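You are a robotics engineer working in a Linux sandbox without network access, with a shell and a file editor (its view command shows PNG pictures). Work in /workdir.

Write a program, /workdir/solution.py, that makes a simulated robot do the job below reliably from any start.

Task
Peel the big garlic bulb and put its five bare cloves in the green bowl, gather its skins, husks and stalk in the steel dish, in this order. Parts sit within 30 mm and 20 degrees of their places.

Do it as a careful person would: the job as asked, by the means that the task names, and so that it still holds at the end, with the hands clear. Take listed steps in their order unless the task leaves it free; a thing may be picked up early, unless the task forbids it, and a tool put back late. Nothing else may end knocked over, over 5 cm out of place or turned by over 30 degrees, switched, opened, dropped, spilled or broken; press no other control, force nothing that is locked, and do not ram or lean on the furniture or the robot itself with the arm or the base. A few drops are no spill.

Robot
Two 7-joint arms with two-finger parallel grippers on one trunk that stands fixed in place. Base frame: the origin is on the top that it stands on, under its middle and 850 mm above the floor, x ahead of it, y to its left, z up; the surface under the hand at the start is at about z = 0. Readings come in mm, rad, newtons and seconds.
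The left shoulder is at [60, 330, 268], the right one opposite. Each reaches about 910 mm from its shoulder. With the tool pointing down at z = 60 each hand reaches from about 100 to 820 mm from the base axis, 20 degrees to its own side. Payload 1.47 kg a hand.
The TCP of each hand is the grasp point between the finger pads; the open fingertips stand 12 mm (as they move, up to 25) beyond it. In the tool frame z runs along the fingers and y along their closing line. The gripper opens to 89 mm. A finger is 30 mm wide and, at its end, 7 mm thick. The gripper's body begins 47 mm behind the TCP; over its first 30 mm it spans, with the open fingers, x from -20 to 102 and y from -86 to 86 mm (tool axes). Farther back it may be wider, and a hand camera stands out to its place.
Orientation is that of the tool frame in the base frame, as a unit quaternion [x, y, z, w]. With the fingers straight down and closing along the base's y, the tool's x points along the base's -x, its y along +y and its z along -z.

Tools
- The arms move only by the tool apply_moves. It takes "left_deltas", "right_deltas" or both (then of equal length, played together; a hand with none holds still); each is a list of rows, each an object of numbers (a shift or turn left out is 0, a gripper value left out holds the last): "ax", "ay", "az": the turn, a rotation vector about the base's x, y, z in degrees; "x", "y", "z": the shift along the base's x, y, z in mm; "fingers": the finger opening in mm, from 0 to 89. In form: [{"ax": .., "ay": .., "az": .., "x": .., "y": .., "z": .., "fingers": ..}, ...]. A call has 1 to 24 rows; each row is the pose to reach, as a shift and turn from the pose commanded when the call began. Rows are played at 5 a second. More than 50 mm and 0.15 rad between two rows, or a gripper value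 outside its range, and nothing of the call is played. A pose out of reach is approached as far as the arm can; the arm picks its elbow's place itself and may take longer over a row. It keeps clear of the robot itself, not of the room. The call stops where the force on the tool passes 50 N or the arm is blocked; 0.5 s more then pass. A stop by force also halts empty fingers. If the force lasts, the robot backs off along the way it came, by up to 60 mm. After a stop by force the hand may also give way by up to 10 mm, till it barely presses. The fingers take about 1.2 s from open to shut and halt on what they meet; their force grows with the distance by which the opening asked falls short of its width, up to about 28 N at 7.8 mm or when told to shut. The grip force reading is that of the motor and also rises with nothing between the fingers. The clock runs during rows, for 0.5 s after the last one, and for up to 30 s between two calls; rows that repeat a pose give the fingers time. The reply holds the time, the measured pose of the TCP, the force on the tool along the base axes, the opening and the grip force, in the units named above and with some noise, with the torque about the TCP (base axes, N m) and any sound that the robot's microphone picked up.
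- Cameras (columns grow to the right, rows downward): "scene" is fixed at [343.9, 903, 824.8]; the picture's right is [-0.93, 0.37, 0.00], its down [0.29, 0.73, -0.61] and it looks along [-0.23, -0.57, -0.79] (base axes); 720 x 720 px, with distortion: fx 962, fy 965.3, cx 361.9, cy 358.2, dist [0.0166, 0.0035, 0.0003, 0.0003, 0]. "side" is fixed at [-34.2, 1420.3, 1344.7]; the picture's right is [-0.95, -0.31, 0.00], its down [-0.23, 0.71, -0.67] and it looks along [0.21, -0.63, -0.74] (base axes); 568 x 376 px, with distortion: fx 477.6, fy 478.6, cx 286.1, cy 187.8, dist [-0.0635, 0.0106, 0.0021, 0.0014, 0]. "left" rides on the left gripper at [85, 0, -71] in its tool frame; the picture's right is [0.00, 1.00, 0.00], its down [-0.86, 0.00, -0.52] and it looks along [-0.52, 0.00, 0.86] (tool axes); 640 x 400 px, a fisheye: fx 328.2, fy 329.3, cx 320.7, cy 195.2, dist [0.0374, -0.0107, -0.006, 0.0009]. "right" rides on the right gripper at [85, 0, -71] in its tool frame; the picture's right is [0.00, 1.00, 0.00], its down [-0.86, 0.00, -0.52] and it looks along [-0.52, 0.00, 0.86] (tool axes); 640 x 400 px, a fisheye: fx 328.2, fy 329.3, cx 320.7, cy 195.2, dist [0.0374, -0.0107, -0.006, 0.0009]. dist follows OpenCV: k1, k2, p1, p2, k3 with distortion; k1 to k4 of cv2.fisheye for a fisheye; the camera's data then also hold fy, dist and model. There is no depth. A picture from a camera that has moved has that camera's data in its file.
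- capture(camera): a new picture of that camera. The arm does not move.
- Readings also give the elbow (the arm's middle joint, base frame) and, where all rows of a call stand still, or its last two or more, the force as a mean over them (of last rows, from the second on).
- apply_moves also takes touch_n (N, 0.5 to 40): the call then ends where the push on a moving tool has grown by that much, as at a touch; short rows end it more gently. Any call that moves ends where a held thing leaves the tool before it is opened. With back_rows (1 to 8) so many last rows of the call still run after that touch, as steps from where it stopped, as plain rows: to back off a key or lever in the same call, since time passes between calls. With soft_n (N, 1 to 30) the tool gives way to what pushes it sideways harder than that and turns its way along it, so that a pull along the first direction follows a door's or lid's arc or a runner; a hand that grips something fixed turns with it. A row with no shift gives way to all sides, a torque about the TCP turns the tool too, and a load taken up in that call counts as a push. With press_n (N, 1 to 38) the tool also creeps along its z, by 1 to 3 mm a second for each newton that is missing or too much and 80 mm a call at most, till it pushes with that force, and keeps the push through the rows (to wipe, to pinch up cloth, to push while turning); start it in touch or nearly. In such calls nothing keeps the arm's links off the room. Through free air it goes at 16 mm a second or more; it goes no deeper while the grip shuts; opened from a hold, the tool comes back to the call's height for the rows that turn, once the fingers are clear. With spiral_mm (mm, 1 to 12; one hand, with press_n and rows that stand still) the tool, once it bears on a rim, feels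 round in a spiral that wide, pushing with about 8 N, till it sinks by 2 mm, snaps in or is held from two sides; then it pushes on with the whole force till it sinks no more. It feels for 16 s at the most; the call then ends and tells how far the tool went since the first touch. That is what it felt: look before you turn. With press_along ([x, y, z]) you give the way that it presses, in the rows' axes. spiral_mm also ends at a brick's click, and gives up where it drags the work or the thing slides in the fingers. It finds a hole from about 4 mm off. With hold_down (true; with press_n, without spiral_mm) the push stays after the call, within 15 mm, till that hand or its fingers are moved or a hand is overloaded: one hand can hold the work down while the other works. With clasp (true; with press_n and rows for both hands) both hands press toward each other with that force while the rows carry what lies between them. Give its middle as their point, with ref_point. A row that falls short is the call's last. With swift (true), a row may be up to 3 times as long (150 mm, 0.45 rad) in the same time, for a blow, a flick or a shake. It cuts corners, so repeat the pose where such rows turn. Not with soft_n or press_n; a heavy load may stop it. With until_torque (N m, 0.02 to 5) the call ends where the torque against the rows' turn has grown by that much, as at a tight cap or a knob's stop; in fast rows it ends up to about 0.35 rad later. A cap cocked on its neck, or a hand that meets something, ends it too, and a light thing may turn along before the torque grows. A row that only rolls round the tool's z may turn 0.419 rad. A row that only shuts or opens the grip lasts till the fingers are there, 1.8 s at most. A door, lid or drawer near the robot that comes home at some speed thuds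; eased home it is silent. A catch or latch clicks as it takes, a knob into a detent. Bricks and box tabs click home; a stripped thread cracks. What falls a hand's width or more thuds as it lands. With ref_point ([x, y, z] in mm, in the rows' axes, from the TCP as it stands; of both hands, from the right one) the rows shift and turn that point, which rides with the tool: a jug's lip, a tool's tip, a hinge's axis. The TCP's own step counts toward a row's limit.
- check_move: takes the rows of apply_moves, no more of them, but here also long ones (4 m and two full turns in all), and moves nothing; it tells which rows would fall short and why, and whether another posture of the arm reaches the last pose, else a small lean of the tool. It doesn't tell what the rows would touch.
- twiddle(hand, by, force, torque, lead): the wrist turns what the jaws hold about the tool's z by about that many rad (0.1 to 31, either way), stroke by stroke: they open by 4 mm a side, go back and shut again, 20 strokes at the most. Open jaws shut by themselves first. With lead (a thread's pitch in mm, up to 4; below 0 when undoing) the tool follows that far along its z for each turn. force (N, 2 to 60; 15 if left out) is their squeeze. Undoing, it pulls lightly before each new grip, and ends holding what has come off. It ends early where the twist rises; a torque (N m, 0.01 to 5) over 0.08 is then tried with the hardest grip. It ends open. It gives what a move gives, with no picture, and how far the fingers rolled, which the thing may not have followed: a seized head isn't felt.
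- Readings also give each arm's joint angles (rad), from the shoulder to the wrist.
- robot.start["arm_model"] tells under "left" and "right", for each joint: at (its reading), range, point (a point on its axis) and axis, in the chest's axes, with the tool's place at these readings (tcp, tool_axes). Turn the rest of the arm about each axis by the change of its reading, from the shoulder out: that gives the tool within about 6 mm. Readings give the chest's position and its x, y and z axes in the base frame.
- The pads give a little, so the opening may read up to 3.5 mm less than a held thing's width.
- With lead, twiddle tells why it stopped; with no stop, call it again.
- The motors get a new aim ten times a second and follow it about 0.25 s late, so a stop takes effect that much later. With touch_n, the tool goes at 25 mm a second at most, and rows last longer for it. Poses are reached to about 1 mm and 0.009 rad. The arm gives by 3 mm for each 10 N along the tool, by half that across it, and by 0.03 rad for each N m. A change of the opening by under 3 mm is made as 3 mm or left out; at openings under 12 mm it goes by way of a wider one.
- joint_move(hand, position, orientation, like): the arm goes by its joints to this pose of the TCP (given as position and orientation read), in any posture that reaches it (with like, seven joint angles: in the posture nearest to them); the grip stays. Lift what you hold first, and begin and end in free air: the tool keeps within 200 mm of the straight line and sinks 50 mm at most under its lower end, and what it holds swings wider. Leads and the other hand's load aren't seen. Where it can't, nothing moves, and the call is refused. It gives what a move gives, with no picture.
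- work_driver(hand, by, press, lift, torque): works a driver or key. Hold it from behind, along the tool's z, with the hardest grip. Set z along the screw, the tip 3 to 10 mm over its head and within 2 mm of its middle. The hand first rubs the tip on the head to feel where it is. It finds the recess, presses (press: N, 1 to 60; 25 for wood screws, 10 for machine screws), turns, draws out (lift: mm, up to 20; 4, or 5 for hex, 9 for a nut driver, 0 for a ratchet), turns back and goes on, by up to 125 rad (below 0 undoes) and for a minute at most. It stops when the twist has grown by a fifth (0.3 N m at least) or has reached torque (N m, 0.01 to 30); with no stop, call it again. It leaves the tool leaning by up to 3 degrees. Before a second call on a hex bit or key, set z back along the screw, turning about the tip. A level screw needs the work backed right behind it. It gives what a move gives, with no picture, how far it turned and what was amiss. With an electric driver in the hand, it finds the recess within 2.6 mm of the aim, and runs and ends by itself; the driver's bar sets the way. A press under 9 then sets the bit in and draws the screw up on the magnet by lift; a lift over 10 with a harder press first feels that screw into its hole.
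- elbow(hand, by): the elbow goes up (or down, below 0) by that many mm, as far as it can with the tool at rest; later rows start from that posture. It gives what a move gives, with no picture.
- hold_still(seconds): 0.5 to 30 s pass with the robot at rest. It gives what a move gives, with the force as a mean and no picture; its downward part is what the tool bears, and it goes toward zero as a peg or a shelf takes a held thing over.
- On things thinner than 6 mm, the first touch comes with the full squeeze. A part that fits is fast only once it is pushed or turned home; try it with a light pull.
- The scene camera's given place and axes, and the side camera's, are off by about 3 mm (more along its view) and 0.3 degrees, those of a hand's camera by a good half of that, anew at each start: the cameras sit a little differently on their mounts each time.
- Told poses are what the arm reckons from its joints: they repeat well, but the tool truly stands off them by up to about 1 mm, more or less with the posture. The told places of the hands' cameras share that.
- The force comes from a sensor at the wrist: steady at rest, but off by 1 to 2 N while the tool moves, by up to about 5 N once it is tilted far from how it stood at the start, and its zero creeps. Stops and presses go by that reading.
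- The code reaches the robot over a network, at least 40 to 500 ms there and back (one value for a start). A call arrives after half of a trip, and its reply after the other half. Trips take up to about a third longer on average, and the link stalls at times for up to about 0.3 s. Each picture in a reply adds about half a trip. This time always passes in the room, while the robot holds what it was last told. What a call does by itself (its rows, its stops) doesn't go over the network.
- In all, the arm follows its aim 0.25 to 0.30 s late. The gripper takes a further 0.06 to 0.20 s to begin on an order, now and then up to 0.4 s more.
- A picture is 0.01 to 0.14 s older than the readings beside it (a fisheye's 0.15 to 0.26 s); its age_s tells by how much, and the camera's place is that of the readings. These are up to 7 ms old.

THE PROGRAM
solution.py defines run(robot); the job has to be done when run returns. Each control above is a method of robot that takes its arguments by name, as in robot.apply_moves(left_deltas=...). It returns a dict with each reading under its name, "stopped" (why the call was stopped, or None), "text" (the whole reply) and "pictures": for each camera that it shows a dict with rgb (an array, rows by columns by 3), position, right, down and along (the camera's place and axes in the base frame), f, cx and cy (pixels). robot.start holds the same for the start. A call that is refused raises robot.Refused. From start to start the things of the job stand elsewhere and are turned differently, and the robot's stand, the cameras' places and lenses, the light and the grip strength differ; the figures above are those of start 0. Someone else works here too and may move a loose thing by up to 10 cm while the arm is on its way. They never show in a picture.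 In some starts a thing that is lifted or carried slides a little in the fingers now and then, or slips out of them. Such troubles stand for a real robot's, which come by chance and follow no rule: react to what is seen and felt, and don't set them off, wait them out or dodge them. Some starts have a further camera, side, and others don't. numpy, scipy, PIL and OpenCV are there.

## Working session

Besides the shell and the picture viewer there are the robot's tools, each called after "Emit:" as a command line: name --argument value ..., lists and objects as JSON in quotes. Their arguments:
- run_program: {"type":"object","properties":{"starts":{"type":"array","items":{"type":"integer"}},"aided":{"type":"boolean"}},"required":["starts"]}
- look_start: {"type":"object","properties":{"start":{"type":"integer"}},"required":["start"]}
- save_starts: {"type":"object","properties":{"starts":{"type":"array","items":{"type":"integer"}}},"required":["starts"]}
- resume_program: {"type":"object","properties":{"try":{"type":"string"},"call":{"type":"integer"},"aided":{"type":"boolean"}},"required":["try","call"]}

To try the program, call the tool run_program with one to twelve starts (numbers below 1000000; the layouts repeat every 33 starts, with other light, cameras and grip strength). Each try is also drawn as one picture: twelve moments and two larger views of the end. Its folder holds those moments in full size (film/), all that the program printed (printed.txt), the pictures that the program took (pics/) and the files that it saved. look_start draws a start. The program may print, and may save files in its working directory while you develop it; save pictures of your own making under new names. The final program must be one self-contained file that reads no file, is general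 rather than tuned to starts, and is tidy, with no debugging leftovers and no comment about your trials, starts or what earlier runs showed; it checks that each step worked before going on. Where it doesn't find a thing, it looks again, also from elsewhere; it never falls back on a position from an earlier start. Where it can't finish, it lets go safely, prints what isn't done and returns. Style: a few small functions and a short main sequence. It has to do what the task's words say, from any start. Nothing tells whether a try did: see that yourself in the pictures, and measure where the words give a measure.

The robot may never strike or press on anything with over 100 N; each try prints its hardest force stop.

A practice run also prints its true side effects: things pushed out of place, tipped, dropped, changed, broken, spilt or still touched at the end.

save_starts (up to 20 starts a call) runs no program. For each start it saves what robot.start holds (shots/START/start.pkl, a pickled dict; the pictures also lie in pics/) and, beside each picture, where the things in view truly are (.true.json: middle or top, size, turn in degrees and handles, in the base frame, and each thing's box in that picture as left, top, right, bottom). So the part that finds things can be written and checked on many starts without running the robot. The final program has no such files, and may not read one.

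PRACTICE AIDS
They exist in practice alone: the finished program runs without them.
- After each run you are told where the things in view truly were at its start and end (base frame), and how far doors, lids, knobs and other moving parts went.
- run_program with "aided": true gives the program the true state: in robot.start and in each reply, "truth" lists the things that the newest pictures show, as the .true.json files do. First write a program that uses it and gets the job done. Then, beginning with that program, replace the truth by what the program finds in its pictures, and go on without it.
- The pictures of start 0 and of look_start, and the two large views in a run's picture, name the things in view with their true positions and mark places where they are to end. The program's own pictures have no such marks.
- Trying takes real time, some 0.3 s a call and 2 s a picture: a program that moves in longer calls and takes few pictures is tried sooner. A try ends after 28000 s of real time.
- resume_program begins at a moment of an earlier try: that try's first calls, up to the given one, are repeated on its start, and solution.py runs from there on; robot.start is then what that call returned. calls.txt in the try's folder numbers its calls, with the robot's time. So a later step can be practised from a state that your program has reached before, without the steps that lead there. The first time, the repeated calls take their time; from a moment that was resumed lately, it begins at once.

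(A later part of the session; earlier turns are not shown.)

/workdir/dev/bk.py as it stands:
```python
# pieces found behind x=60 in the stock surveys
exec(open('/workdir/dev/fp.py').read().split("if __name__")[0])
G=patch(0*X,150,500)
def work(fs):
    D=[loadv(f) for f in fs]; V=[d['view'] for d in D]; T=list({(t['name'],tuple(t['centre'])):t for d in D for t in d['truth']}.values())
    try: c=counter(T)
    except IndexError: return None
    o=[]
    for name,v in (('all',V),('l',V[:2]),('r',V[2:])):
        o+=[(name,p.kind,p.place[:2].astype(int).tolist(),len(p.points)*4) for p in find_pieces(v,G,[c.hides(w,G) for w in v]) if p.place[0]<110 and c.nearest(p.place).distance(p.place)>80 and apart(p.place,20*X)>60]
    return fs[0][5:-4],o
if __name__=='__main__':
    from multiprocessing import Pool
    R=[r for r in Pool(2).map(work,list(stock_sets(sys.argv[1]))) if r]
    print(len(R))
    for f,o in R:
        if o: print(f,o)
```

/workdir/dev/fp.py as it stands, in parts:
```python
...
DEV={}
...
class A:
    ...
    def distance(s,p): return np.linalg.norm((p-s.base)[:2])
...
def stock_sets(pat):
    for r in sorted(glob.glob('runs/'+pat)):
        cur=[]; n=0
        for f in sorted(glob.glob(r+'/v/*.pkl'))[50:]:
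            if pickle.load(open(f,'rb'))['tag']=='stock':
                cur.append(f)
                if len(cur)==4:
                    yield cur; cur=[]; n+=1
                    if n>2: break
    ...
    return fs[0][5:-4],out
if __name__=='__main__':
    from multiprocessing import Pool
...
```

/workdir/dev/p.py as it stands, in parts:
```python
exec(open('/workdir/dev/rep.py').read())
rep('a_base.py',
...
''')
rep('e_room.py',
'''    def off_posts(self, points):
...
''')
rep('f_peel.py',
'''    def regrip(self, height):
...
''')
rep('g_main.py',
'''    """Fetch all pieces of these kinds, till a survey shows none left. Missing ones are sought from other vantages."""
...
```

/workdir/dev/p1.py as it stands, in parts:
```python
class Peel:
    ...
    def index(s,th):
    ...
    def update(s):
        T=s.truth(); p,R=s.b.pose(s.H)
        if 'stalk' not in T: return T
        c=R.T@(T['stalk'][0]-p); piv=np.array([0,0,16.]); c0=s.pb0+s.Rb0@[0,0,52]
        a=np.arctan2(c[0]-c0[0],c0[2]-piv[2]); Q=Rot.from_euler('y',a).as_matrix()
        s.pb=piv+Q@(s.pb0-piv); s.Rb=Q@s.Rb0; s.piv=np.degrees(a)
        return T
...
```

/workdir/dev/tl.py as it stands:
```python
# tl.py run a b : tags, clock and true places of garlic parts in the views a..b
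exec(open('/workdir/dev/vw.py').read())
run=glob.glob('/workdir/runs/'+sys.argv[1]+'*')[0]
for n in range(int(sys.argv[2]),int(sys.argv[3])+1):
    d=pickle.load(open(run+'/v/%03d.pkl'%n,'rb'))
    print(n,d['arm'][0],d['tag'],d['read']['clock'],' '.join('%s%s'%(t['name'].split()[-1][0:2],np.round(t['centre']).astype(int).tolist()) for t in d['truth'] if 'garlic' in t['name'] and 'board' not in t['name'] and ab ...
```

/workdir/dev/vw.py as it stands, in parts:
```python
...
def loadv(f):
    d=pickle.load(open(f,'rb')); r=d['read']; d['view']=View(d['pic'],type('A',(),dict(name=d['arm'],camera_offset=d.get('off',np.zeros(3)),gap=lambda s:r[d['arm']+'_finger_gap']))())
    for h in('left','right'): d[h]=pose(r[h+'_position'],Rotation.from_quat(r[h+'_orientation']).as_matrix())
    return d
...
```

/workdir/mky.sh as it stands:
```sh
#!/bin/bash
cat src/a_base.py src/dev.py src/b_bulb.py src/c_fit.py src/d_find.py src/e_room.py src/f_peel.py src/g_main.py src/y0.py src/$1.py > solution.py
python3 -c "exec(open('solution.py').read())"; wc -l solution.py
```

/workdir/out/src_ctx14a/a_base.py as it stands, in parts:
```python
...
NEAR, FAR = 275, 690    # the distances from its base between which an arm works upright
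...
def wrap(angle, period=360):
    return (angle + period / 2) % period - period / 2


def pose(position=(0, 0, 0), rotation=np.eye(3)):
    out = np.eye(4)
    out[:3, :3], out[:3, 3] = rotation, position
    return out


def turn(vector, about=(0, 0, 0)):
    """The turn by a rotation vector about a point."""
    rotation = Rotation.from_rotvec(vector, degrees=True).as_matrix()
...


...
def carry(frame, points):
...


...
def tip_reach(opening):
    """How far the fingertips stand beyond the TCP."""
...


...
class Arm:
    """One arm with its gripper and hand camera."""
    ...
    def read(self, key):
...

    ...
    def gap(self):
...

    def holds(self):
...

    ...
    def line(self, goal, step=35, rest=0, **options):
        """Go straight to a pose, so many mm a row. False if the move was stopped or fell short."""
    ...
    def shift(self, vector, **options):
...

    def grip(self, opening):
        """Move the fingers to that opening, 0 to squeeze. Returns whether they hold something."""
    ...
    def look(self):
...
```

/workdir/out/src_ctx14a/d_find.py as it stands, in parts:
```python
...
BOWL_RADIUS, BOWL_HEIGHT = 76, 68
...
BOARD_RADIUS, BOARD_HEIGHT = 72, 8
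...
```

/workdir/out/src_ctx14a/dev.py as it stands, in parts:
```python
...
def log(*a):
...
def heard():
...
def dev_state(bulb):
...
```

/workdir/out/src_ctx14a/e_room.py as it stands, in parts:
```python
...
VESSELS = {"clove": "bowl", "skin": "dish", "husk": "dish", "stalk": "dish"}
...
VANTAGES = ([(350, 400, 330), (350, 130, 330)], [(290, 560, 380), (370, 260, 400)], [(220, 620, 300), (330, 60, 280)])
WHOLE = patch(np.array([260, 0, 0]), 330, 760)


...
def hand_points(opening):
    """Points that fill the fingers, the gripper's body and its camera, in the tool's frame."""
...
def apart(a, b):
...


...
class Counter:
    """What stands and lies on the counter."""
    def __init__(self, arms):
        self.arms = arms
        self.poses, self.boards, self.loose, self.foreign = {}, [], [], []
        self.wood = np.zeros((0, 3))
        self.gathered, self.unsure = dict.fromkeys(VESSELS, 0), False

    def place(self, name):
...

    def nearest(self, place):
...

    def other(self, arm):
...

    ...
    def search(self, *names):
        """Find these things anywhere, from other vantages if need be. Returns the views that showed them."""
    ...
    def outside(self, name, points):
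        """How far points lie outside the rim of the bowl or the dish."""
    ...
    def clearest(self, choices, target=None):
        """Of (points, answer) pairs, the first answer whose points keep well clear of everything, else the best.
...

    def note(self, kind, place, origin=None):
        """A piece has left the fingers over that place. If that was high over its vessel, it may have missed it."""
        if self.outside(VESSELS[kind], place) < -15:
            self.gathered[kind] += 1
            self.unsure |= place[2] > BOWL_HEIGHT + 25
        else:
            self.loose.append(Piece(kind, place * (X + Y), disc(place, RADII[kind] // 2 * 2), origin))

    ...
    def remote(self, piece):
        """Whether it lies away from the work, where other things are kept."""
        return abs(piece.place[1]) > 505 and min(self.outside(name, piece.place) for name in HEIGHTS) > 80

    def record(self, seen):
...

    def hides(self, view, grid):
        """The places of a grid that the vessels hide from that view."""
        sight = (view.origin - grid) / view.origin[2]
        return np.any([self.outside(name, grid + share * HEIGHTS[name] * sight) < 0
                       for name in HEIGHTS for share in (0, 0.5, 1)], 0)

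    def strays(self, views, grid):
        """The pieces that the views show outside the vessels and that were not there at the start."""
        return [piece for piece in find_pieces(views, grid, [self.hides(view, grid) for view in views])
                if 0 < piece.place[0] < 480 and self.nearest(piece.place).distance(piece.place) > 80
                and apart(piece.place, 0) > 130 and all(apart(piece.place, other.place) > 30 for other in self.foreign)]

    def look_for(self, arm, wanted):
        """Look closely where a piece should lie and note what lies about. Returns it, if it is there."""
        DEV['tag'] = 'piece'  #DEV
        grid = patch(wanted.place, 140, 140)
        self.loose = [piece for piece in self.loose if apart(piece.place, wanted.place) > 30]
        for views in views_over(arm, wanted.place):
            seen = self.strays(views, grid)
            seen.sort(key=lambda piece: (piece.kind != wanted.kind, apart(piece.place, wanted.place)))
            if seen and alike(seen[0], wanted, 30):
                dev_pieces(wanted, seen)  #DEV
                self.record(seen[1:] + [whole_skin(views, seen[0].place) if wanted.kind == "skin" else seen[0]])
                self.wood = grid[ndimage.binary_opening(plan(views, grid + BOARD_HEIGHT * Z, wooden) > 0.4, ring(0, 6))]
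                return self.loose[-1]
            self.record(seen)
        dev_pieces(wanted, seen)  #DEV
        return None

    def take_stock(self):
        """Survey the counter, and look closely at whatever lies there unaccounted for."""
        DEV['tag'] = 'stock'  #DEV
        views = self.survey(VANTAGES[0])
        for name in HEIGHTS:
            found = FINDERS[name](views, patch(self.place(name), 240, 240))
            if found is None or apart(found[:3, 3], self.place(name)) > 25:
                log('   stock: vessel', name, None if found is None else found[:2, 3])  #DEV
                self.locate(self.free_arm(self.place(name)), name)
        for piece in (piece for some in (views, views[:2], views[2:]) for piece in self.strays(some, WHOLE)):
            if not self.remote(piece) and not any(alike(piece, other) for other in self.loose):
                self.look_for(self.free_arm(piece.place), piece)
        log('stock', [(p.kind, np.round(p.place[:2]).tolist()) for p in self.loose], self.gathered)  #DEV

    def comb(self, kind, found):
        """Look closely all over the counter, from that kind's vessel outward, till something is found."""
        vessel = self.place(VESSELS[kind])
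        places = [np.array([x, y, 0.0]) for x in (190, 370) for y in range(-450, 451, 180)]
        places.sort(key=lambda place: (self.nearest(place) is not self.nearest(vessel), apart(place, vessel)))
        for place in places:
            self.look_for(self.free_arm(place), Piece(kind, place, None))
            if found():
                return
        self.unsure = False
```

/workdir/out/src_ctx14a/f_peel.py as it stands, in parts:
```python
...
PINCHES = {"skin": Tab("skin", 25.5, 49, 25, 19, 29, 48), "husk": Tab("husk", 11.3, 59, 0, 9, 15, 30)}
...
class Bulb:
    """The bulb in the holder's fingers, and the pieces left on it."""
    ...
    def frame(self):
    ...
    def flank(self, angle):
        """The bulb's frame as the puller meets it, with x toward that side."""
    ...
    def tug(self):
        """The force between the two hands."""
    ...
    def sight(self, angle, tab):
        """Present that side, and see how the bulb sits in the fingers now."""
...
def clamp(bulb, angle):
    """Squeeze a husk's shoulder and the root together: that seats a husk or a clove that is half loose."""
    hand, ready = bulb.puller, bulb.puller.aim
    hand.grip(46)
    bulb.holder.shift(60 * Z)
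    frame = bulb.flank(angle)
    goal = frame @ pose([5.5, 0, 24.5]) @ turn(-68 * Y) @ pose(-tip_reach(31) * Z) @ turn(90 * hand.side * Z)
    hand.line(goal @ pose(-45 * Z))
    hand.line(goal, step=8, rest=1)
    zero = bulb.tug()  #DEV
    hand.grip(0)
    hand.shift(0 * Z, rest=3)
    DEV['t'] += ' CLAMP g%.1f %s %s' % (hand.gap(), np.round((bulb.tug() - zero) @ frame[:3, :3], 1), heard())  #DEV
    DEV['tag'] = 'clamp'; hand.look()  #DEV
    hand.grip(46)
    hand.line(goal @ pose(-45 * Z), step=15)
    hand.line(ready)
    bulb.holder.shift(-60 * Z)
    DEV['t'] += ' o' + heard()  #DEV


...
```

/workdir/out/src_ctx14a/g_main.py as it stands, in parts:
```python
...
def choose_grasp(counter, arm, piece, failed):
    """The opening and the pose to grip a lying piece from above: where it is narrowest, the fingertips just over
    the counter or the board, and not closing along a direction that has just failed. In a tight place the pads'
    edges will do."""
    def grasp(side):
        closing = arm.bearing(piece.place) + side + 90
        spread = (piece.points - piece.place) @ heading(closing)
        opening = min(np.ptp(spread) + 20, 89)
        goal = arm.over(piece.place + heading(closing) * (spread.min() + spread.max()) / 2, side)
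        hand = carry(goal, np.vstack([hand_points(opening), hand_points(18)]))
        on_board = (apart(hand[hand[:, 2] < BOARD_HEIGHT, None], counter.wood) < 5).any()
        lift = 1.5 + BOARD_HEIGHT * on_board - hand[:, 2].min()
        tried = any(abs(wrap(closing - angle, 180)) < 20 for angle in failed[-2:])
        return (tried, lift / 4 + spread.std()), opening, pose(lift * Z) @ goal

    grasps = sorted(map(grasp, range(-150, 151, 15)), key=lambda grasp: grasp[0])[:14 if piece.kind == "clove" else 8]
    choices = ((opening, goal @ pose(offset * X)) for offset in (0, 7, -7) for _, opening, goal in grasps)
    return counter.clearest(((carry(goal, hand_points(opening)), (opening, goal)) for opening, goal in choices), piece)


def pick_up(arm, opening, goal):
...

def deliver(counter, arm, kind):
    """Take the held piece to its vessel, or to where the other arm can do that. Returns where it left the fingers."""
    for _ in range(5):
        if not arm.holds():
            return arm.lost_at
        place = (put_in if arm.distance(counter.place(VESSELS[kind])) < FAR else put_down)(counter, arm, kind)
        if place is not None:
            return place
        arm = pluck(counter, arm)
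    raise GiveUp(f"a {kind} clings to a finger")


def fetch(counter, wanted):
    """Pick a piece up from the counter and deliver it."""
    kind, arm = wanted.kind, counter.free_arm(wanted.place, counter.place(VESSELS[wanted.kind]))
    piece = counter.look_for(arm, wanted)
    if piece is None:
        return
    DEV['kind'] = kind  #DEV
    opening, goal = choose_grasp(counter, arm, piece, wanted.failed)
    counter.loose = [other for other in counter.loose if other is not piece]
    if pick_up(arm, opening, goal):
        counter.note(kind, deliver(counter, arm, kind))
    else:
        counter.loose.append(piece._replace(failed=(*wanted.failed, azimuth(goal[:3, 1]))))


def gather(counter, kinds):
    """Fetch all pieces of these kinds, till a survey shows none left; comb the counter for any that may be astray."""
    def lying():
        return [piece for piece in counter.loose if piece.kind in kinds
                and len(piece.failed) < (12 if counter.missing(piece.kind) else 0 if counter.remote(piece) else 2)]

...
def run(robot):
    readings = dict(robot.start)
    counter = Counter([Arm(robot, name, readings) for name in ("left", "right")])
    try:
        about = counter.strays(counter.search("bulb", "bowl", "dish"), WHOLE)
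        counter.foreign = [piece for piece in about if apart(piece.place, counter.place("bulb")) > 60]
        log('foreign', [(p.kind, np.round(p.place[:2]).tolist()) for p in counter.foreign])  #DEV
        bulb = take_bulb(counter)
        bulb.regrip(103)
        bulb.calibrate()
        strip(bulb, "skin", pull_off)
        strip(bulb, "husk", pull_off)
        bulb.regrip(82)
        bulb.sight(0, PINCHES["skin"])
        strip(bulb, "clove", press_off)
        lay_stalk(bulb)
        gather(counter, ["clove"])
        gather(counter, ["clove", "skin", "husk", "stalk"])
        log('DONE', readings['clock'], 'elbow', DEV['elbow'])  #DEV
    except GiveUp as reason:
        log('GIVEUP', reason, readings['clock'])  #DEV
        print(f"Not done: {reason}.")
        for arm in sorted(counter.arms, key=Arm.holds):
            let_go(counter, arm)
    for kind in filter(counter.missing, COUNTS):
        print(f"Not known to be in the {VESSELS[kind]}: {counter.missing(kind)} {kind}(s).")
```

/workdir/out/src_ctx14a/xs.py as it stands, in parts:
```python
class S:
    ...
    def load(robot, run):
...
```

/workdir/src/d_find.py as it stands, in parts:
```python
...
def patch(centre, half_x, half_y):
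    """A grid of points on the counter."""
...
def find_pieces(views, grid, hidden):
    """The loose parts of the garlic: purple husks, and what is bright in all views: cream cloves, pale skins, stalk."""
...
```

```bash
cd /workdir; awk '$2>436 && $2<470' runs/121_start6648/calls.txt | tr '\n' ';'; cat > src/y18.py <<'EOF'
def restore(robot, run, n, layout):
    readings = dict(pickle.load(open('/workdir/shots/%d/start.pkl' % layout, 'rb'))); readings.update(robot.start)
    counter = Counter([Arm(robot, k, readings) for k in ("left", "right")])
    for k in (n - 1, n):
        d = pickle.load(open('/workdir/runs/%s/v/%03d.pkl' % (run, k), 'rb'))
        next(a for a in counter.arms if a.name == d['arm']).camera_offset = d['off']
    T = {t['name']: t for k in range(1, 5) for t in pickle.load(open('/workdir/runs/%s/v/%03d.pkl' % (run, k), 'rb'))['truth']}
    for k, m in (('bulb', 'big garlic stalk'), ('bowl', 'bowl'), ('dish', 'steel dish')):
        counter.poses[k] = pose(np.array(T[m]['centre']) * (1, 1, 0)) @ turn(T[m]['yaw'] * Z)
    counter.boards.append(counter.place('bulb'))
    return counter, d
def restore_bulb(robot, run, n, layout):
    counter, d = restore(robot, run, n, layout); e = d['extra']
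    holder = next(a for a in counter.arms if a.name == e['holder']); holder.shut = True
    bulb = Bulb(counter, holder, np.eye(4)); bulb.hold, bulb.mismatch, bulb.left = e['hold'], e['mismatch'], e['left']
    return bulb
def run(robot):
    bulb = restore_bulb(robot, '121_start6648', 39, 15); hand = bulb.puller; angle = 18
    bulb.sight(angle, PINCHES['husk'])
    hand.grip(46); bulb.holder.shift(60 * Z); frame = bulb.flank(angle)
    def goal(x=5.5, y=0, z=24.5, tilt=68):
        return frame @ pose([x, y, z]) @ turn(-tilt * Y) @ pose(-tip_reach(31) * Z) @ turn(90 * hand.side * Z)
    hand.line(goal() @ pose(-45 * Z))
    for rep in range(2):
      for v in [{}, {}, {}, dict(slow=1), dict(slow=1), dict(y=2), dict(y=2), dict(y=-2), dict(y=-2), dict(x=3), dict(x=3), dict(x=8), dict(x=8), dict(z=23), dict(z=23), dict(z=26), dict(z=26), dict(tilt=60), dict(tilt=60), dict(tilt=76), dict(tilt=76)]:
        w = dict(v); slow = w.pop('slow', 0)
        hand.line(goal(**w), step=8, rest=1); zero = bulb.tug(); a = heard()
        hand.grip(0); hand.shift(0 * Z, rest=3); g = hand.gap(); f = np.round((bulb.tug() - zero) @ frame[:3, :3], 1); b = heard()
        if slow: hand.grip(g - 2); hand.grip(g + 1.5); b += 's' + heard()
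        hand.grip(46); c = heard()
        log(v, a, 'g', g, f, b, 'o', c)
        if 'thud' in a + b + c: break
      hand.look(); log(dev_state(bulb))
EOF
./mky.sh y18
```

```text
271 436.6 s apply_moves;272 437.7 s apply_moves;273 438.6 s apply_moves;274 440.0 s apply_moves;275 441.3 s apply_moves;276 442.6 s apply_moves;277 443.8 s apply_moves;278 447.1 s apply_moves;279 449.3 s apply_moves;280 455.0 s apply_moves;281 456.5 s apply_moves;282 456.7 s capture;283 458.2 s apply_moves;284 459.7 s apply_moves;285 462.8 s apply_moves;286 464.1 s apply_moves;287 465.3 s apply_moves;288 466.4 s apply_moves;289 466.6 s capture;290 466.9 s capture;291 468.9 s apply_moves;1488 solution.py
```

Emit:
resume_program --try "121_start6648" --call 275 --aided true

```text
start 6648: the program ran to its end; ended at 876 s after 184 calls; force stops 0; side effects: big garlic is still touched; picture: runs/122_start6648/film.png
truly, at the start (base frame, mm): bowl middle [274.0, -206.0, 34.0], turned -96.0 degrees; steel dish middle [233.0, 200.0, 30.0], turned -108.0 degrees; purple garlic husk middle [180.0, -29.0, 38.0], turned -73.0 degrees; purple garlic husk middle [184.0, -11.0, 38.0], turned -73.0 degrees; purple garlic husk middle [171.0, 1.0, 38.0], turned -73.0 degrees; purple garlic husk middle [151.0, -8.0, 38.0], turned -73.0 degrees; purple garlic husk middle [158.0, -33.0, 38.0], turned -73.0 degrees; big garlic skin middle [173.0, -31.0, 32.0], turned -73.0 degrees; big garlic skin middle [164.0, -1.0, 32.0], turned -73.0 degrees; big garlic stalk middle [169.0, -16.0, 52.0], turned -73.0 degrees; little garlic board middle [169.0, -16.0, 4.0], turned -73.0 degrees
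truly, at the end (base frame, mm): bowl middle [274.0, -206.0, 34.0], turned -96.0 degrees; big garlic clove middle [346.0, 12.0, 182.0], turned 73.0 degrees; big garlic clove middle [334.0, 2.0, 176.0], turned 73.0 degrees; big garlic clove middle [338.0, -13.0, 168.0], turned 73.0 degrees; big garlic clove middle [359.0, -15.0, 167.0], turned 73.0 degrees; big garlic clove middle [365.0, 5.0, 177.0], turned 73.0 degrees; steel dish middle [233.0, 200.0, 30.0], turned -108.0 degrees; purple garlic husk middle [346.0, 8.0, 192.0], turned 72.0 degrees; purple garlic husk middle [304.0, 53.0, 6.0], turned -41.0 degrees; purple garlic husk middle [398.0, 328.0, 11.0], turned -105.0 degrees; purple garlic husk middle [360.0, -22.0, 176.0], turned 73.0 degrees; purple garlic husk middle [367.0, 0.0, 188.0], turned 73.0 degrees; big garlic skin middle [401.0, 482.0, 15.0], turned -104.0 degrees; big garlic skin middle [371.0, 401.0, 15.0], turned 112.0 degrees; big garlic stalk middle [349.0, -14.0, 197.0], turned 73.0 degrees; little garlic board middle [169.0, -16.0, 4.0], turned -73.0 degrees
```

```bash
cd /workdir; cat runs/122_start6648/log.txt
```

```text
   fit [0.6, -1.6, 0.5, 0.6, 0.2, -2.5] 0.22
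{}  g 30.0 [0.5, 0.1, 1.6]  o <pop>
{}  g 28.8 [0.2, 0.5, -0.0] <snap> o 
{}  g 30.0 [0.2, 0.1, 1.3]  o 
{'slow': 1}  g 30.0 [0.4, 0.2, 1.1] s o 
{'slow': 1}  g 29.6 [0.6, 0.0, 1.2] s o 
{'y': 2}  g 29.6 [0.5, -0.0, 1.5]  o 
{'y': 2}  g 29.6 [0.5, 0.2, 1.1]  o 
{'y': -2}  g 29.6 [0.2, 0.3, 0.6]  o 
{'y': -2}  g 29.6 [0.1, 0.2, 0.8]  o 
{'x': 3}  g 30.8 [0.4, -0.0, 1.3]  o <pop>
{'x': 3}  g 29.6 [0.9, 0.4, 0.9] <snap> o 
{'x': 8}  g 28.4 [0.0, 0.1, 0.4]  o 
{'x': 8}  g 28.4 [0.1, 0.1, 0.6]  o 
{'z': 23}  g 29.2 [1.1, 0.3, 2.6]  o 
{'z': 23}  g 29.2 [1.2, 0.3, 2.7]  o 
{'z': 26}  g 29.6 [-0.6, -0.2, -2.2]  o 
{'z': 26}  g 29.6 [-0.3, -0.2, -1.1]  o 
{'tilt': 60}  g 30.0 [-0.4, -0.2, 0.4]  o 
{'tilt': 60}  g 30.0 [-0.3, 0.0, 0.7]  o 
{'tilt': 76}  g 29.2 [0.2, -0.2, 1.1]  o <pop>
{'tilt': 76}  g 28.8 [0.0, -0.2, 0.4] <snap> o <pop>
up s0 h3 c5
{}  g 28.8 [-0.1, -0.2, -0.0] <snap> o <pop>
{}  g 28.8 [0.1, -0.1, 0.2] <snap> o <pop>
{}  g 28.8 [-0.1, -0.2, 0.1] <snap> o <pop>
{'slow': 1}  g 28.8 [0.1, -0.0, 0.3] <snap>s<pop> o 
{'slow': 1}  g 28.0 [-0.1, 0.2, -0.0] <snap>s o 
{'y': 2}  g 29.2 [0.3, -0.2, 1.0]  o 
{'y': 2}  g 29.2 [0.1, -0.1, 1.0]  o 
{'y': -2}  g 29.2 [0.0, 0.2, 0.5]  o 
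{'y': -2}  g 29.2 [-0.1, 0.3, 0.5]  o 
{'x': 3}  g 30.4 [0.6, 0.1, 1.4]  o <pop>
{'x': 3}  g 29.2 [0.2, 0.2, 0.5] <snap> o 
{'x': 8}  g 28.0 [-0.1, -0.1, 0.2]  o 
{'x': 8}  g 28.0 [0.0, -0.1, -0.5]  o 
{'z': 23}  g 28.8 [1.2, -0.5, 2.0]  o 
{'z': 23}  g 28.8 [1.1, 0.0, 2.3]  o 
{'z': 26}  g 29.2 [-0.5, -0.1, -2.5]  o 
{'z': 26}  g 29.2 [-0.4, -0.3, -1.7]  o 
{'tilt': 60}  g 30.0 [-0.5, -0.4, -0.3]  o 
{'tilt': 60}  g 30.0 [-0.3, -0.1, 0.2]  o 
{'tilt': 76}  g 28.8 [-0.0, -0.0, 0.1]  o <pop>
{'tilt': 76}  g 28.4 [0.2, -0.1, -0.5] <snap> o <pop>
up s0 h3 c5
```

```bash
cd /workdir; python3 - <<'EOF'
s=open('src/y18.py').read()
a=s.index("    for rep in range(2):"); b=s.index("        w = dict(v)")
s=s[:a]+"""    A, B = dict(x=3), dict(tilt=76)
    P, Q, R = dict(x=8, z=23.5), dict(x=7, z=24), dict(x=7, z=24.5, tilt=64)
    for rep in range(1):
      for v in [{}, P, P, A, P, B, P, A, Q, B, Q, A, R, B, R, A, P, B, P, A, Q, B, Q, A, R, B, R, R]:
"""+s[b:]
open('src/y18.py','w').write(s)
EOF
./mky.sh y18
```

```text
1490 solution.py
```

Emit:
resume_program --try "121_start6648" --call 275 --aided true

```text
start 6648: the program ran to its end; ended at 726 s after 119 calls; force stops 0; side effects: big garlic is still touched; picture: runs/123_start6648/film.png
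truly, at the start (base frame, mm): bowl middle [274.0, -206.0, 34.0], turned -96.0 degrees; steel dish middle [233.0, 200.0, 30.0], turned -108.0 degrees; purple garlic husk middle [180.0, -29.0, 38.0], turned -73.0 degrees; purple garlic husk middle [184.0, -11.0, 38.0], turned -73.0 degrees; purple garlic husk middle [171.0, 1.0, 38.0], turned -73.0 degrees; purple garlic husk middle [151.0, -8.0, 38.0], turned -73.0 degrees; purple garlic husk middle [158.0, -33.0, 38.0], turned -73.0 degrees; big garlic skin middle [173.0, -31.0, 32.0], turned -73.0 degrees; big garlic skin middle [164.0, -1.0, 32.0], turned -73.0 degrees; big garlic stalk middle [169.0, -16.0, 52.0], turned -73.0 degrees; little garlic board middle [169.0, -16.0, 4.0], turned -73.0 degrees
truly, at the end (base frame, mm): bowl middle [274.0, -206.0, 34.0], turned -96.0 degrees; big garlic clove middle [346.0, 12.0, 182.0], turned 73.0 degrees; big garlic clove middle [334.0, 2.0, 176.0], turned 73.0 degrees; big garlic clove middle [338.0, -13.0, 169.0], turned 73.0 degrees; big garlic clove middle [359.0, -15.0, 167.0], turned 73.0 degrees; big garlic clove middle [365.0, 5.0, 177.0], turned 73.0 degrees; steel dish middle [233.0, 200.0, 30.0], turned -108.0 degrees; purple garlic husk middle [346.0, 8.0, 193.0], turned 72.0 degrees; purple garlic husk middle [304.0, 53.0, 6.0], turned -41.0 degrees; purple garlic husk middle [398.0, 328.0, 11.0], turned -105.0 degrees; purple garlic husk middle [360.0, -21.0, 176.0], turned 73.0 degrees; purple garlic husk middle [367.0, 1.0, 188.0], turned 73.0 degrees; big garlic skin middle [401.0, 482.0, 15.0], turned -104.0 degrees; big garlic skin middle [371.0, 401.0, 15.0], turned 112.0 degrees; big garlic stalk middle [349.0, -14.0, 197.0], turned 73.0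 degrees; little garlic board middle [169.0, -16.0, 4.0], turned -73.0 degrees
```

```bash
cd /workdir; cat runs/123_start6648/log.txt
```

```text
   fit [0.6, -1.6, 0.6, 0.6, 0.2, -2.7] 0.23
{}  g 30.4 [0.5, 0.3, 1.9]  o <pop>
{'x': 8, 'z': 23.5}  g 27.6 [-0.0, 0.2, 1.4] <snap> o 
{'x': 8, 'z': 23.5}  g 28.4 [0.7, -0.2, 2.1]  o 
{'x': 3}  g 30.8 [1.1, 0.6, 2.4]  o <pop>
{'x': 8, 'z': 23.5}  g 27.2 [0.6, 0.1, 1.8] <snap> o 
{'tilt': 76}  g 29.6 [0.7, 0.2, 2.1]  o <pop>
{'x': 8, 'z': 23.5}  g 27.2 [0.7, 0.1, 1.3] <snap> o 
{'x': 3}  g 30.8 [1.0, 0.1, 2.5]  o <pop>
{'x': 7, 'z': 24}  g 27.6 [0.5, 0.0, 1.4] <snap> o 
{'tilt': 76}  g 29.6 [0.8, -0.1, 2.3]  o <pop>
{'x': 7, 'z': 24}  g 27.6 [0.5, 0.2, 0.6] <snap> o 
{'x': 3}  g 30.8 [0.7, 0.2, 2.0]  o <pop>
{'x': 7, 'z': 24.5, 'tilt': 64}  g 28.0 [-0.0, -0.0, 0.1] <snap> o 
{'tilt': 76}  g 29.6 [0.4, -0.1, 1.5]  o <pop>
{'x': 7, 'z': 24.5, 'tilt': 64}  g 28.0 [0.0, -0.1, -0.1] <snap> o 
{'x': 3}  g 30.4 [1.2, 0.1, 2.5]  o <pop>
{'x': 8, 'z': 23.5}  g 26.8 [0.5, -0.1, 1.2] <snap> o 
{'tilt': 76}  g 29.2 [0.4, -0.0, 1.5]  o <pop>
{'x': 8, 'z': 23.5}  g 26.8 [0.4, -0.2, 1.2] <snap> o 
{'x': 3}  g 30.4 [1.4, 0.5, 2.4]  o <pop>
{'x': 7, 'z': 24}  g 27.2 [0.6, -0.1, 0.8] <snap> o 
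{'tilt': 76}  g 29.6 [0.3, 0.0, 1.0]  o <pop>
{'x': 7, 'z': 24}  g 27.2 [0.4, -0.0, 0.9] <snap> o 
{'x': 3}  g 30.8 [0.3, -0.2, 1.8]  o <pop>
{'x': 7, 'z': 24.5, 'tilt': 64}  g 28.4 [-0.0, -0.1, 0.2] <snap> o <pop>
{'tilt': 76}  g 28.4 [0.3, 0.0, 0.2] <snap> o <pop>
{'x': 7, 'z': 24.5, 'tilt': 64}  g 28.0 [-0.1, -0.3, -0.2] <snap> o 
{'x': 7, 'z': 24.5, 'tilt': 64}  g 29.2 [0.2, -0.4, 1.1]  o 
up s0 h3 c5
```

```bash
cd /workdir; python3 - <<'EOF'
exec(open('/workdir/dev/rep.py').read())
rep('f_peel.py',
'''    """Squeeze a husk's shoulder and the root together: that seats a husk or a clove that is half loose."""
''',
'''    """Squeeze a husk's shoulder and the root together: that seats a husk or a clove that is half loose.
    If it pops again as the fingers open, they were too near the tab."""
''',
'''    hand.line(goal, step=8, rest=1)
    zero = bulb.tug()  #DEV
    hand.grip(0)
    hand.shift(0 * Z, rest=3)
    DEV['t'] += ' CLAMP g%.1f %s %s' % (hand.gap(), np.round((bulb.tug() - zero) @ frame[:3, :3], 1), heard())  #DEV
    DEV['tag'] = 'clamp'; hand.look()  #DEV
    hand.grip(46)
''',
'''    for back in (0, 2.5, 3, 3.5):
        hand.line(goal @ pose(-back * Z), step=8, rest=1)
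        zero = bulb.tug()  #DEV
        hand.grip(0)
        hand.shift(0 * Z, rest=3)
        DEV['t'] += ' CLAMP g%.1f %s %s' % (hand.gap(), np.round((bulb.tug() - zero) @ frame[:3, :3], 1), heard())  #DEV
        hand.sounds = ""
        hand.grip(46)
        if "pop" not in hand.sounds:
            break
''')
rep('g_main.py',
'''    """The opening and the pose to grip a lying piece from above: where it is narrowest, the fingertips just over
    the counter or the board, and not closing along a direction that has just failed. In a tight place the pads'
    edges will do."""
    def grasp(side):
''',
'''    """The opening and the pose to grip a lying piece from above: where it is narrowest, the fingertips just over
    the counter or the board, closing along a direction that hasn't failed, and with nothing else between the
    fingers. In a tight place the pads' edges will do."""
    def swept(opening, goal):
        return carry(goal, np.vstack([hand_points(opening), hand_points(18)]))

    def grasp(side):
''',
'''        hand = carry(goal, np.vstack([hand_points(opening), hand_points(18)]))
''','''        hand = swept(opening, goal)
''',
'''        tried = any(abs(wrap(closing - angle, 180)) < 20 for angle in failed[-2:])
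        return (tried, lift / 4 + spread.std()), opening, pose(lift * Z) @ goal

    grasps = sorted(map(grasp, range(-150, 151, 15)), key=lambda grasp: grasp[0])[:14 if piece.kind == "clove" else 8]
    choices = ((opening, goal @ pose(offset * X)) for offset in (0, 7, -7) for _, opening, goal in grasps)
    return counter.clearest(((carry(goal, hand_points(opening)), (opening, goal)) for opening, goal in choices), piece)
''',
'''        tried = sum(abs(wrap(closing - angle, 180)) < 20 for angle in failed)
        return (tried, lift / 4 + spread.std()), opening, pose(lift * Z) @ goal

    grasps = sorted(map(grasp, range(-150, 151, 15)), key=lambda grasp: grasp[0])
    grasps = [grasp[1:] for grasp in grasps[:14 if piece.kind == "clove" else 8] if grasp[0][0] == grasps[0][0][0]]
    choices = ((opening, goal @ pose(offset * X)) for offset in (0, 7, -7) for opening, goal in grasps)
    return counter.clearest(((swept(*choice), choice) for choice in choices), piece)
''',
'''def deliver(counter, arm, kind):
    """Take the held piece to its vessel, or to where the other arm can do that. Returns where it left the fingers."""
    for _ in range(5):
        if not arm.holds():
            return arm.lost_at
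        place = (put_in if arm.distance(counter.place(VESSELS[kind])) < FAR else put_down)(counter, arm, kind)
''',
'''def deliver(counter, arm, kind, alone):
    """Take the held piece to its vessel. It goes to a free spot first if the other arm has to do that, or if it
    may not be alone in the fingers. Returns where it left them."""
    for _ in range(5):
        if not arm.holds():
            return arm.lost_at
        direct = alone and arm.distance(counter.place(VESSELS[kind])) < FAR
        place = (put_in if direct else put_down)(counter, arm, kind)
''',
'''    if pick_up(arm, opening, goal):
        counter.note(kind, deliver(counter, arm, kind))
''',
'''    strangers = [other.points for other in counter.loose if VESSELS[other.kind] != VESSELS[kind]]
    alone = all(apart(points[:, None], piece.points).min() > 8 for points in strangers)
    log('   crowded') if not alone else 0  #DEV
    if pick_up(arm, opening, goal):
        counter.note(kind, deliver(counter, arm, kind, alone))
''',
'''        return [piece for piece in counter.loose if piece.kind in kinds
                and len(piece.failed)''',
'''        return [piece for piece in counter.loose if piece.kind in kinds and not counter.home(piece.kind, piece.place)
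                and len(piece.failed)''',
'''counter.strays(counter.search("bulb", "bowl", "dish"), WHOLE)''','''counter.strays(counter.search("bulb", "bowl", "dish"), AROUND)''')
rep('e_room.py',
'''WHOLE = patch(np.array([260, 0, 0]), 330, 760)
''','''WHOLE, AROUND = patch(260 * X, 330, 760), patch(200 * X, 340, 760)
''',
'''        self.poses, self.boards, self.loose, self.foreign = {}, [], [], []
''','''        self.poses, self.boards, self.loose, self.foreign, self.behind = {}, [], [], [], []
''',
'''    def note(self, kind, place, origin=None):
        """A piece has left the fingers over that place. If that was high over its vessel, it may have missed it."""
        if self.outside(VESSELS[kind], place) < -15:
''',
'''    def home(self, kind, place):
        return self.outside(VESSELS[kind], place) < -15

    def note(self, kind, place, origin=None):
        """A piece has left the fingers over that place. If that was high over its vessel, it may have missed it."""
        if self.home(kind, place):
''',
'''        """Whether it lies away from the work, where other things are kept."""
        return abs(piece.place[1]) > 505 and min(self.outside(name, piece.place) for name in HEIGHTS) > 80
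''',
'''        """Whether it lies away from the work: behind or by the trunk, or aside where other things are kept."""
        x, y, _ = piece.place
        aside = abs(y) > 505 and min(self.outside(name, piece.place) for name in HEIGHTS) > 80
        return aside or x < 0 or np.hypot(x, y) < 130
''',
'''    def hides(self, view, grid):
        """The places of a grid that the vessels hide from that view."""
        sight = (view.origin - grid) / view.origin[2]
        return np.any([self.outside(name, grid + share * HEIGHTS[name] * sight) < 0
                       for name in HEIGHTS for share in (0, 0.5, 1)], 0)
''',
'''    def hides(self, view, grid):
        """The places of a grid that the vessels hide from that view. A grid about the bowl takes in its bottom."""
        sight = (view.origin - grid) / view.origin[2]
        over = {name: np.array([self.outside(name, grid + share * HEIGHTS[name] * sight) < 0 for share in (0, 0.5, 1)])
                for name in HEIGHTS}
        bottom = over["bowl"].all(0) & (apart(grid.mean((0, 1)), self.place("bowl")) < BOWL_RADIUS > grid.shape[0] / 2)
        return (over["bowl"] | over["dish"]).any(0) & ~bottom
''',
'''                if 0 < piece.place[0] < 480 and self.nearest(piece.place).distance(piece.place) > 80
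                and apart(piece.place, 0) > 130 and all(apart(piece.place, other.place) > 30 for other in self.foreign)]
''',
'''                if -120 < piece.place[0] < 480 and self.nearest(piece.place).distance(piece.place) > 80
                and apart(piece.place, 0) > 90 and all(apart(piece.place, other.place) > 30 for other in self.foreign)]
''',
'''        for piece in (piece for some in (views, views[:2], views[2:]) for piece in self.strays(some, WHOLE)):
            if not''',
'''        seen = [piece for some in (views, views[:2], views[2:]) for piece in self.strays(some, AROUND)]
        self.behind = [piece for piece in seen if self.remote(piece) and abs(piece.place[1]) < 330]
        for piece in seen:
            if not''',
'''        """Look closely all over the counter, from that kind's vessel outward, till something is found."""
''','''        """Look closely for a kind of piece till something is found: into the bowl, all over the counter from that
        kind's vessel outward, and last at what has shown behind."""
''',
'''        for place in places:
            self.look_for''','''        for place in [self.place("bowl")] + places + [piece.place for piece in self.behind if piece.kind == kind]:
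            self.look_for''')
EOF
cat > dev/bw.py <<'EOF'
# pieces found inside the bowl in saved bowl views
exec(open('/workdir/dev/fp.py').read().split("if __name__")[0])
def sets(pat):
    for r in sorted(glob.glob('runs/'+pat)):
        fs=[f for f in sorted(glob.glob(r+'/v/*.pkl'))[50:] if pickle.load(open(f,'rb'))['tag']=='bowl']
        if len(fs)>=4: yield fs[-2:]
def work(fs):
    D=[loadv(f) for f in fs]; V=[d['view'] for d in D]; T=list({t['name']+str(t['centre']):t for d in D for t in d['truth']}.values())
    r=fs[0].split('/v/')[0]; TV=[]
    for f in sorted(glob.glob(r+'/v/*.pkl'),reverse=True):
        TV+=pickle.load(open(f,'rb'))['truth']
        if {'bowl','steel dish'}<={t['name'] for t in TV}: break
    try: c=counter(TV)
    except IndexError: return None
    b=c.place('bowl'); S=[p for p in c.strays(V,patch(b,140,140)) if c.outside('bowl',p.place)<0]
    return fs[0][5:-4],[(p.kind,(p.place-b)[:2].astype(int).tolist(),len(p.points)*4) for p in S],[(t['name'][-5:],(t['centre']-b)[:2].astype(int).tolist()) for t in T if 'garlic' in t['name'] and c.outside('bowl',np.array(t['centre']))<0 and t['centre'][2]<60]
if __name__=='__main__':
    from multiprocessing import Pool
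    for r in Pool(2).map(work,list(sets(sys.argv[1])) if len(sys.argv)<3 else [['runs/%s/v/%03d.pkl'%(sys.argv[1],n) for n in eval(sys.argv[2])]]):
        if r: print(r[0],str(r[1]).replace("'",''),'TRUE',len(r[2]),str([x for x in r[2] if x[0]!='clove']).replace("'",''))
EOF
python3 dev/bw.py '1[12][01]*' | cut -c1-220;  python3 dev/bw.py 121_start6648 '[235,236]';  python3 dev/bw.py 121_start6648 '[235,236,237,238]'
```

```text
110_start3300/v/108 [(clove, [-5, -9], 224), (clove, [16, 6], 428)] TRUE 4 []
110_start3308/v/092 [(clove, [-1, -16], 300), (clove, [0, 6], 612)] TRUE 4 []
110_start3319/v/086 [(clove, [-19, 18], 252), (clove, [-13, -15], 236), (clove, [6, 0], 668)] TRUE 4 []
110_start3322/v/095 [(clove, [0, -3], 1024), (clove, [12, 27], 236)] TRUE 4 []
110_start6601/v/081 [(clove, [-16, -18], 520), (clove, [-15, 11], 532), (clove, [13, -3], 376)] TRUE 4 []
111_start6603/v/095 [(clove, [-18, -5], 292), (clove, [0, -16], 520), (clove, [-4, 18], 324)] TRUE 4 []
111_start6606/v/097 [(clove, [-25, 19], 244), (clove, [-5, -9], 336), (clove, [0, 17], 396), (clove, [14, 11], 228)] TRUE 4 []
111_start6607/v/087 [(clove, [-22, 13], 444), (clove, [0, 3], 576)] TRUE 4 []
111_start6609/v/091 [(clove, [0, -2], 328), (clove, [6, 23], 272)] TRUE 4 []
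111_start6610/v/086 [(clove, [-9, 4], 244)] TRUE 4 []
120_start6620/v/108 [(clove, [-21, 5], 292), (clove, [-11, -14], 300), (clove, [-3, 23], 292), (clove, [4, -2], 332)] TRUE 4 []
120_start6621/v/103 [(clove, [-17, -11], 528), (clove, [4, -15], 224), (clove, [-7, 19], 488), (clove, [15, 2], 312)] TRUE 4 []
120_start6624/v/074 [(clove, [-22, -16], 488), (clove, [12, 20], 440)] TRUE 4 []
120_start6627/v/082 [(clove, [-16, 5], 408), (clove, [-8, 29], 468)] TRUE 4 []
120_start6628/v/099 [(clove, [-15, -11], 208), (clove, [3, -8], 288), (clove, [4, 13], 288)] TRUE 4 []
120_start6629/v/104 [(clove, [-11, -2], 912), (clove, [0, 16], 340), (clove, [11, -21], 440)] TRUE 4 []
121_start6631/v/081 [(clove, [-17, -17], 452), (clove, [17, 7], 408)] TRUE 4 []
121_start6632/v/136 [(clove, [-15, -14], 480), (clove, [5, -20], 324), (clove, [-4, 12], 484), (clove, [17, 24], 292)] TRUE 4 []
121_start6635/v/100 [(clove, [-20, 0], 412), (clove, [-11, -23], 360), (clove, [1, 18], 448)] TRUE 4 []
121_start6642/v/100 [(clove, [-15, -2], 400), (clove, [12, -32], 248), (clove, [14, 11], 212)] TRUE 4 []
121_start6648/v/153 [(husk, [10, 14], 464), (clove, [-4, -3], 536)] TRUE 5 [( husk, [20, 19])]
121_start6650/v/084 [(clove, [-14, 18], 480), (clove, [7, -14], 420), (clove, [9, 8], 408)] TRUE 4 []
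121_start6648/v/235 [(clove, [-20, -5], 384), (clove, [0, -23], 252)] TRUE 7 [( husk, [20, 19]), ( husk, [-35, -8])]
121_start6648/v/235 [(clove, [-19, -5], 352), (clove, [0, -23], 244), (clove, [14, 3], 268)] TRUE 7 [( husk, [20, 19]), ( husk, [-35, -8])]
```

```bash
cd /workdir; python3 - <<'EOF'
exec(open('/workdir/dev/rep.py').read())
rep('e_room.py',
'''    def hides(self, view, grid):
        """The places of a grid that the vessels hide from that view. A grid about the bowl takes in its bottom."""
''','''    def hides(self, view, grid, into_bowl):
        """The places of a grid that the vessels hide from that view."""
''',
'''        bottom = over["bowl"].all(0) & (apart(grid.mean((0, 1)), self.place("bowl")) < BOWL_RADIUS > grid.shape[0] / 2)
        return (over["bowl"] | over["dish"]).any(0) & ~bottom
''','''        return (over["bowl"] | over["dish"]).any(0) & ~(over["bowl"].all(0) & into_bowl)
''',
'''    def strays(self, views, grid):
        """The pieces that the views show outside the vessels and that were not there at the start."""
        return [piece for piece in find_pieces(views, grid, [self.hides(view, grid) for view in views])
''','''    def strays(self, views, grid, into_bowl=False):
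        """The pieces that the views show on the counter, or also in the bowl, and that were not there at the start."""
        return [piece for piece in find_pieces(views, grid, [self.hides(view, grid, into_bowl) for view in views])
''',
'''            seen = self.strays(views, grid)
''','''            seen = self.strays(views, grid, self.outside("bowl", wanted.place) < 0)
''')
rep('g_main.py',
'''        lift = 1.5 + BOARD_HEIGHT * on_board - hand[:, 2].min()
''','''        lift = 1.5 + BOARD_HEIGHT * (on_board or counter.outside("bowl", piece.place) < 0) - hand[:, 2].min()
''',
'''    the counter or the board, closing along a direction that hasn't failed, and with nothing else between the
    fingers. In a tight place the pads' edges will do."""''',
'''    what it lies on, closing along a direction that hasn't failed, and with nothing else between the fingers.
    In a tight place the pads' edges will do."""''')
EOF
sed -i 's/c.hides(w,G)/c.hides(w,G,False)/' dev/bk.py; sed -i 's/c.strays(V,patch(b,140,140))/c.strays(V,patch(b,140,140),True)/' dev/bw.py
grep -n "^stock" runs/121_start6632/log.txt | cut -c1-400; python3 dev/tl.py 121_start6632 137 146 | cut -c1-30; awk '$2>1150 && $2<1215' runs/121_start6632/calls.txt | tr '\n' ';'
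```

```text
90:stock [('skin', [400.0, -480.0]), ('skin', [400.0, -170.0]), ('husk', [370.0, -100.0]), ('husk', [176.0, -35.0]), ('stalk', [260.0, 14.0]), ('husk', [393.0, -23.0]), ('husk', [254.0, -42.0])] {'clove': 5, 'skin': 0, 'husk': 0, 'stalk': 0}
113:stock [] {'clove': 5, 'skin': 2, 'husk': 4, 'stalk': 1}
137 l bowl 1103.1 cl[188,147,1
138 l stock 1118.5 cl[191,151,
139 l stock 1120.7 cl[191,151,
140 r stock 1125.6 cl[191,151,
141 r stock 1127.7 cl[191,151,
142 r piece 1141.4 cl[191,151,
143 r piece 1144.8 cl[191,151,
144 r dish 1162.9 cl[191,151,1
145 r dish 1166.2 cl[191,151,1
146 r piece 1181.8 cl[191,151,
777 1150.6 s joint_move;778 1152.2 s apply_moves;779 1154.4 s apply_moves;780 1156.0 s apply_moves;781 1157.4 s apply_moves;782 1158.5 s apply_moves;783 1160.0 s apply_moves;784 1162.9 s joint_move;785 1163.0 s capture;786 1166.2 s joint_move;787 1166.3 s capture;788 1171.6 s joint_move;789 1172.8 s apply_moves;790 1175.0 s apply_moves;791 1176.2 s apply_moves;792 1177.2 s apply_moves;793 1178.6 s apply_moves;794 1179.8 s apply_moves;795 1181.8 s joint_move;796 1181.9 s capture;797 1185.2 s joint_move;798 1185.3 s capture;799 1189.9 s apply_moves;800 1194.8 s joint_move;801 1196.4 s apply_moves;802 1198.6 s apply_moves;803 1200.2 s apply_moves;804 1201.7 s apply_moves;805 1202.7 s apply_moves;806 1204.1 s apply_moves;807 1206.6 s joint_move;808 1206.7 s capture;809 1210.0 s joint_move;810 1210.1 s capture;
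```

```bash
cd /workdir; awk '$2>1124 && $2<1142' runs/121_start6632/calls.txt | tr '\n' ';'; python3 - <<'EOF'
s=open('/workdir/src/y18.py').read()
open('/workdir/src/y0.py','a').write(s[:s.index('def run(robot)')])
open('/workdir/src/y18.py','w').write(s[s.index('def run(robot)'):])
EOF
cat > src/y19.py <<'EOF'
WRONG = ['skin', 'husk']; real_put_in = put_in
def put_in(counter, arm, kind):
    if kind in WRONG:
        WRONG.remove(kind); real_put_in(counter, arm, 'clove'); log('WRONG', kind); return np.array([330., -160, 0])
    return real_put_in(counter, arm, kind)
def run(robot):
    counter, d = restore(robot, '121_start6632', 140, 32)
    counter.gathered['clove'] = 5
    for k, p in [('skin', [400.0, -480.0]), ('skin', [400.0, -170.0]), ('husk', [370.0, -100.0]), ('husk', [345, -85]), ('stalk', [260.0, 14.0]), ('husk', [393.0, -23.0]), ('husk', [254.0, -42.0])]:
        counter.note(k, np.r_[p, 0])
    try: gather(counter, ["clove", "skin", "husk", "stalk"])
    except GiveUp as e: log('GIVEUP', e)
    log('DONE', counter.gathered, counter.arms[0].readings['clock'], 'elbow', DEV['elbow'])
EOF
./mky.sh y19; python3 -c "print(6632%33)"
```

```text
767 1125.6 s joint_move;768 1125.7 s capture;769 1127.7 s joint_move;770 1127.8 s capture;771 1130.3 s joint_move;772 1141.4 s joint_move;773 1141.5 s capture;1506 solution.py
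32
```

Emit:
resume_program --try "121_start6632" --call 771 --aided true

```text
start 6632: the program ran to its end; ended at 2056 s after 530 calls; force stops 1, the hardest at 50 N; side effects: pressed on wall tiles with the arm or base; picture: runs/124_start6632/film.png
truly, at the start (base frame, mm): bowl middle [193.0, 137.0, 34.0], turned 87.0 degrees; steel dish middle [268.0, -313.0, 30.0], turned 102.0 degrees; purple garlic husk middle [234.0, -106.0, 38.0], turned 92.0 degrees; purple garlic husk middle [225.0, -122.0, 38.0], turned 92.0 degrees; purple garlic husk middle [235.0, -137.0, 38.0], turned 92.0 degrees; purple garlic husk middle [257.0, -134.0, 38.0], turned 92.0 degrees; purple garlic husk middle [256.0, -108.0, 38.0], turned 92.0 degrees; big garlic skin middle [241.0, -106.0, 32.0], turned 92.0 degrees; big garlic skin middle [242.0, -137.0, 32.0], turned 92.0 degrees; big garlic stalk middle [242.0, -121.0, 52.0], turned 92.0 degrees; little garlic board middle [242.0, -121.0, 4.0], turned 92.0 degrees
truly, at the end (base frame, mm): bowl middle [193.0, 136.0, 34.0], turned 89.0 degrees; big garlic clove middle [189.0, 147.0, 15.0], turned -156.0 degrees; big garlic clove middle [199.0, 170.0, 12.0], turned -29.0 degrees; big garlic clove middle [164.0, 141.0, 11.0], turned 96.0 degrees; big garlic clove middle [175.0, 115.0, 9.0], turned 111.0 degrees; big garlic clove middle [214.0, 115.0, 17.0], turned 64.0 degrees; steel dish middle [268.0, -313.0, 30.0], turned 102.0 degrees; purple garlic husk middle [261.0, -248.0, 12.0], turned 71.0 degrees; purple garlic husk middle [279.0, -305.0, 10.0], turned 15.0 degrees; purple garlic husk middle [253.0, -286.0, 15.0], turned 49.0 degrees; purple garlic husk middle [217.0,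 -359.0, 16.0], turned -147.0 degrees; purple garlic husk middle [-68.0, -117.0, 10.0], turned 133.0 degrees; big garlic skin middle [225.0, -263.0, 24.0], turned -23.0 degrees; big garlic skin middle [262.0, -381.0, 19.0], turned 76.0 degrees; big garlic stalk middle [265.0, -324.0, 13.0], turned 104.0 degrees; ramekin middle [400.0, 760.0, 23.0], turned 90.0 degrees
truly, parts that move: left crockery cupboard door turns from 0 (shut) to 108 (open) degrees: 0 at the start, 0 to 0 on the way, 0 at the end; right pantry cupboard door turns from 0 (shut) to 90 (open) degrees: 0 at the start, 0 to 0 on the way, 0 at the end
```

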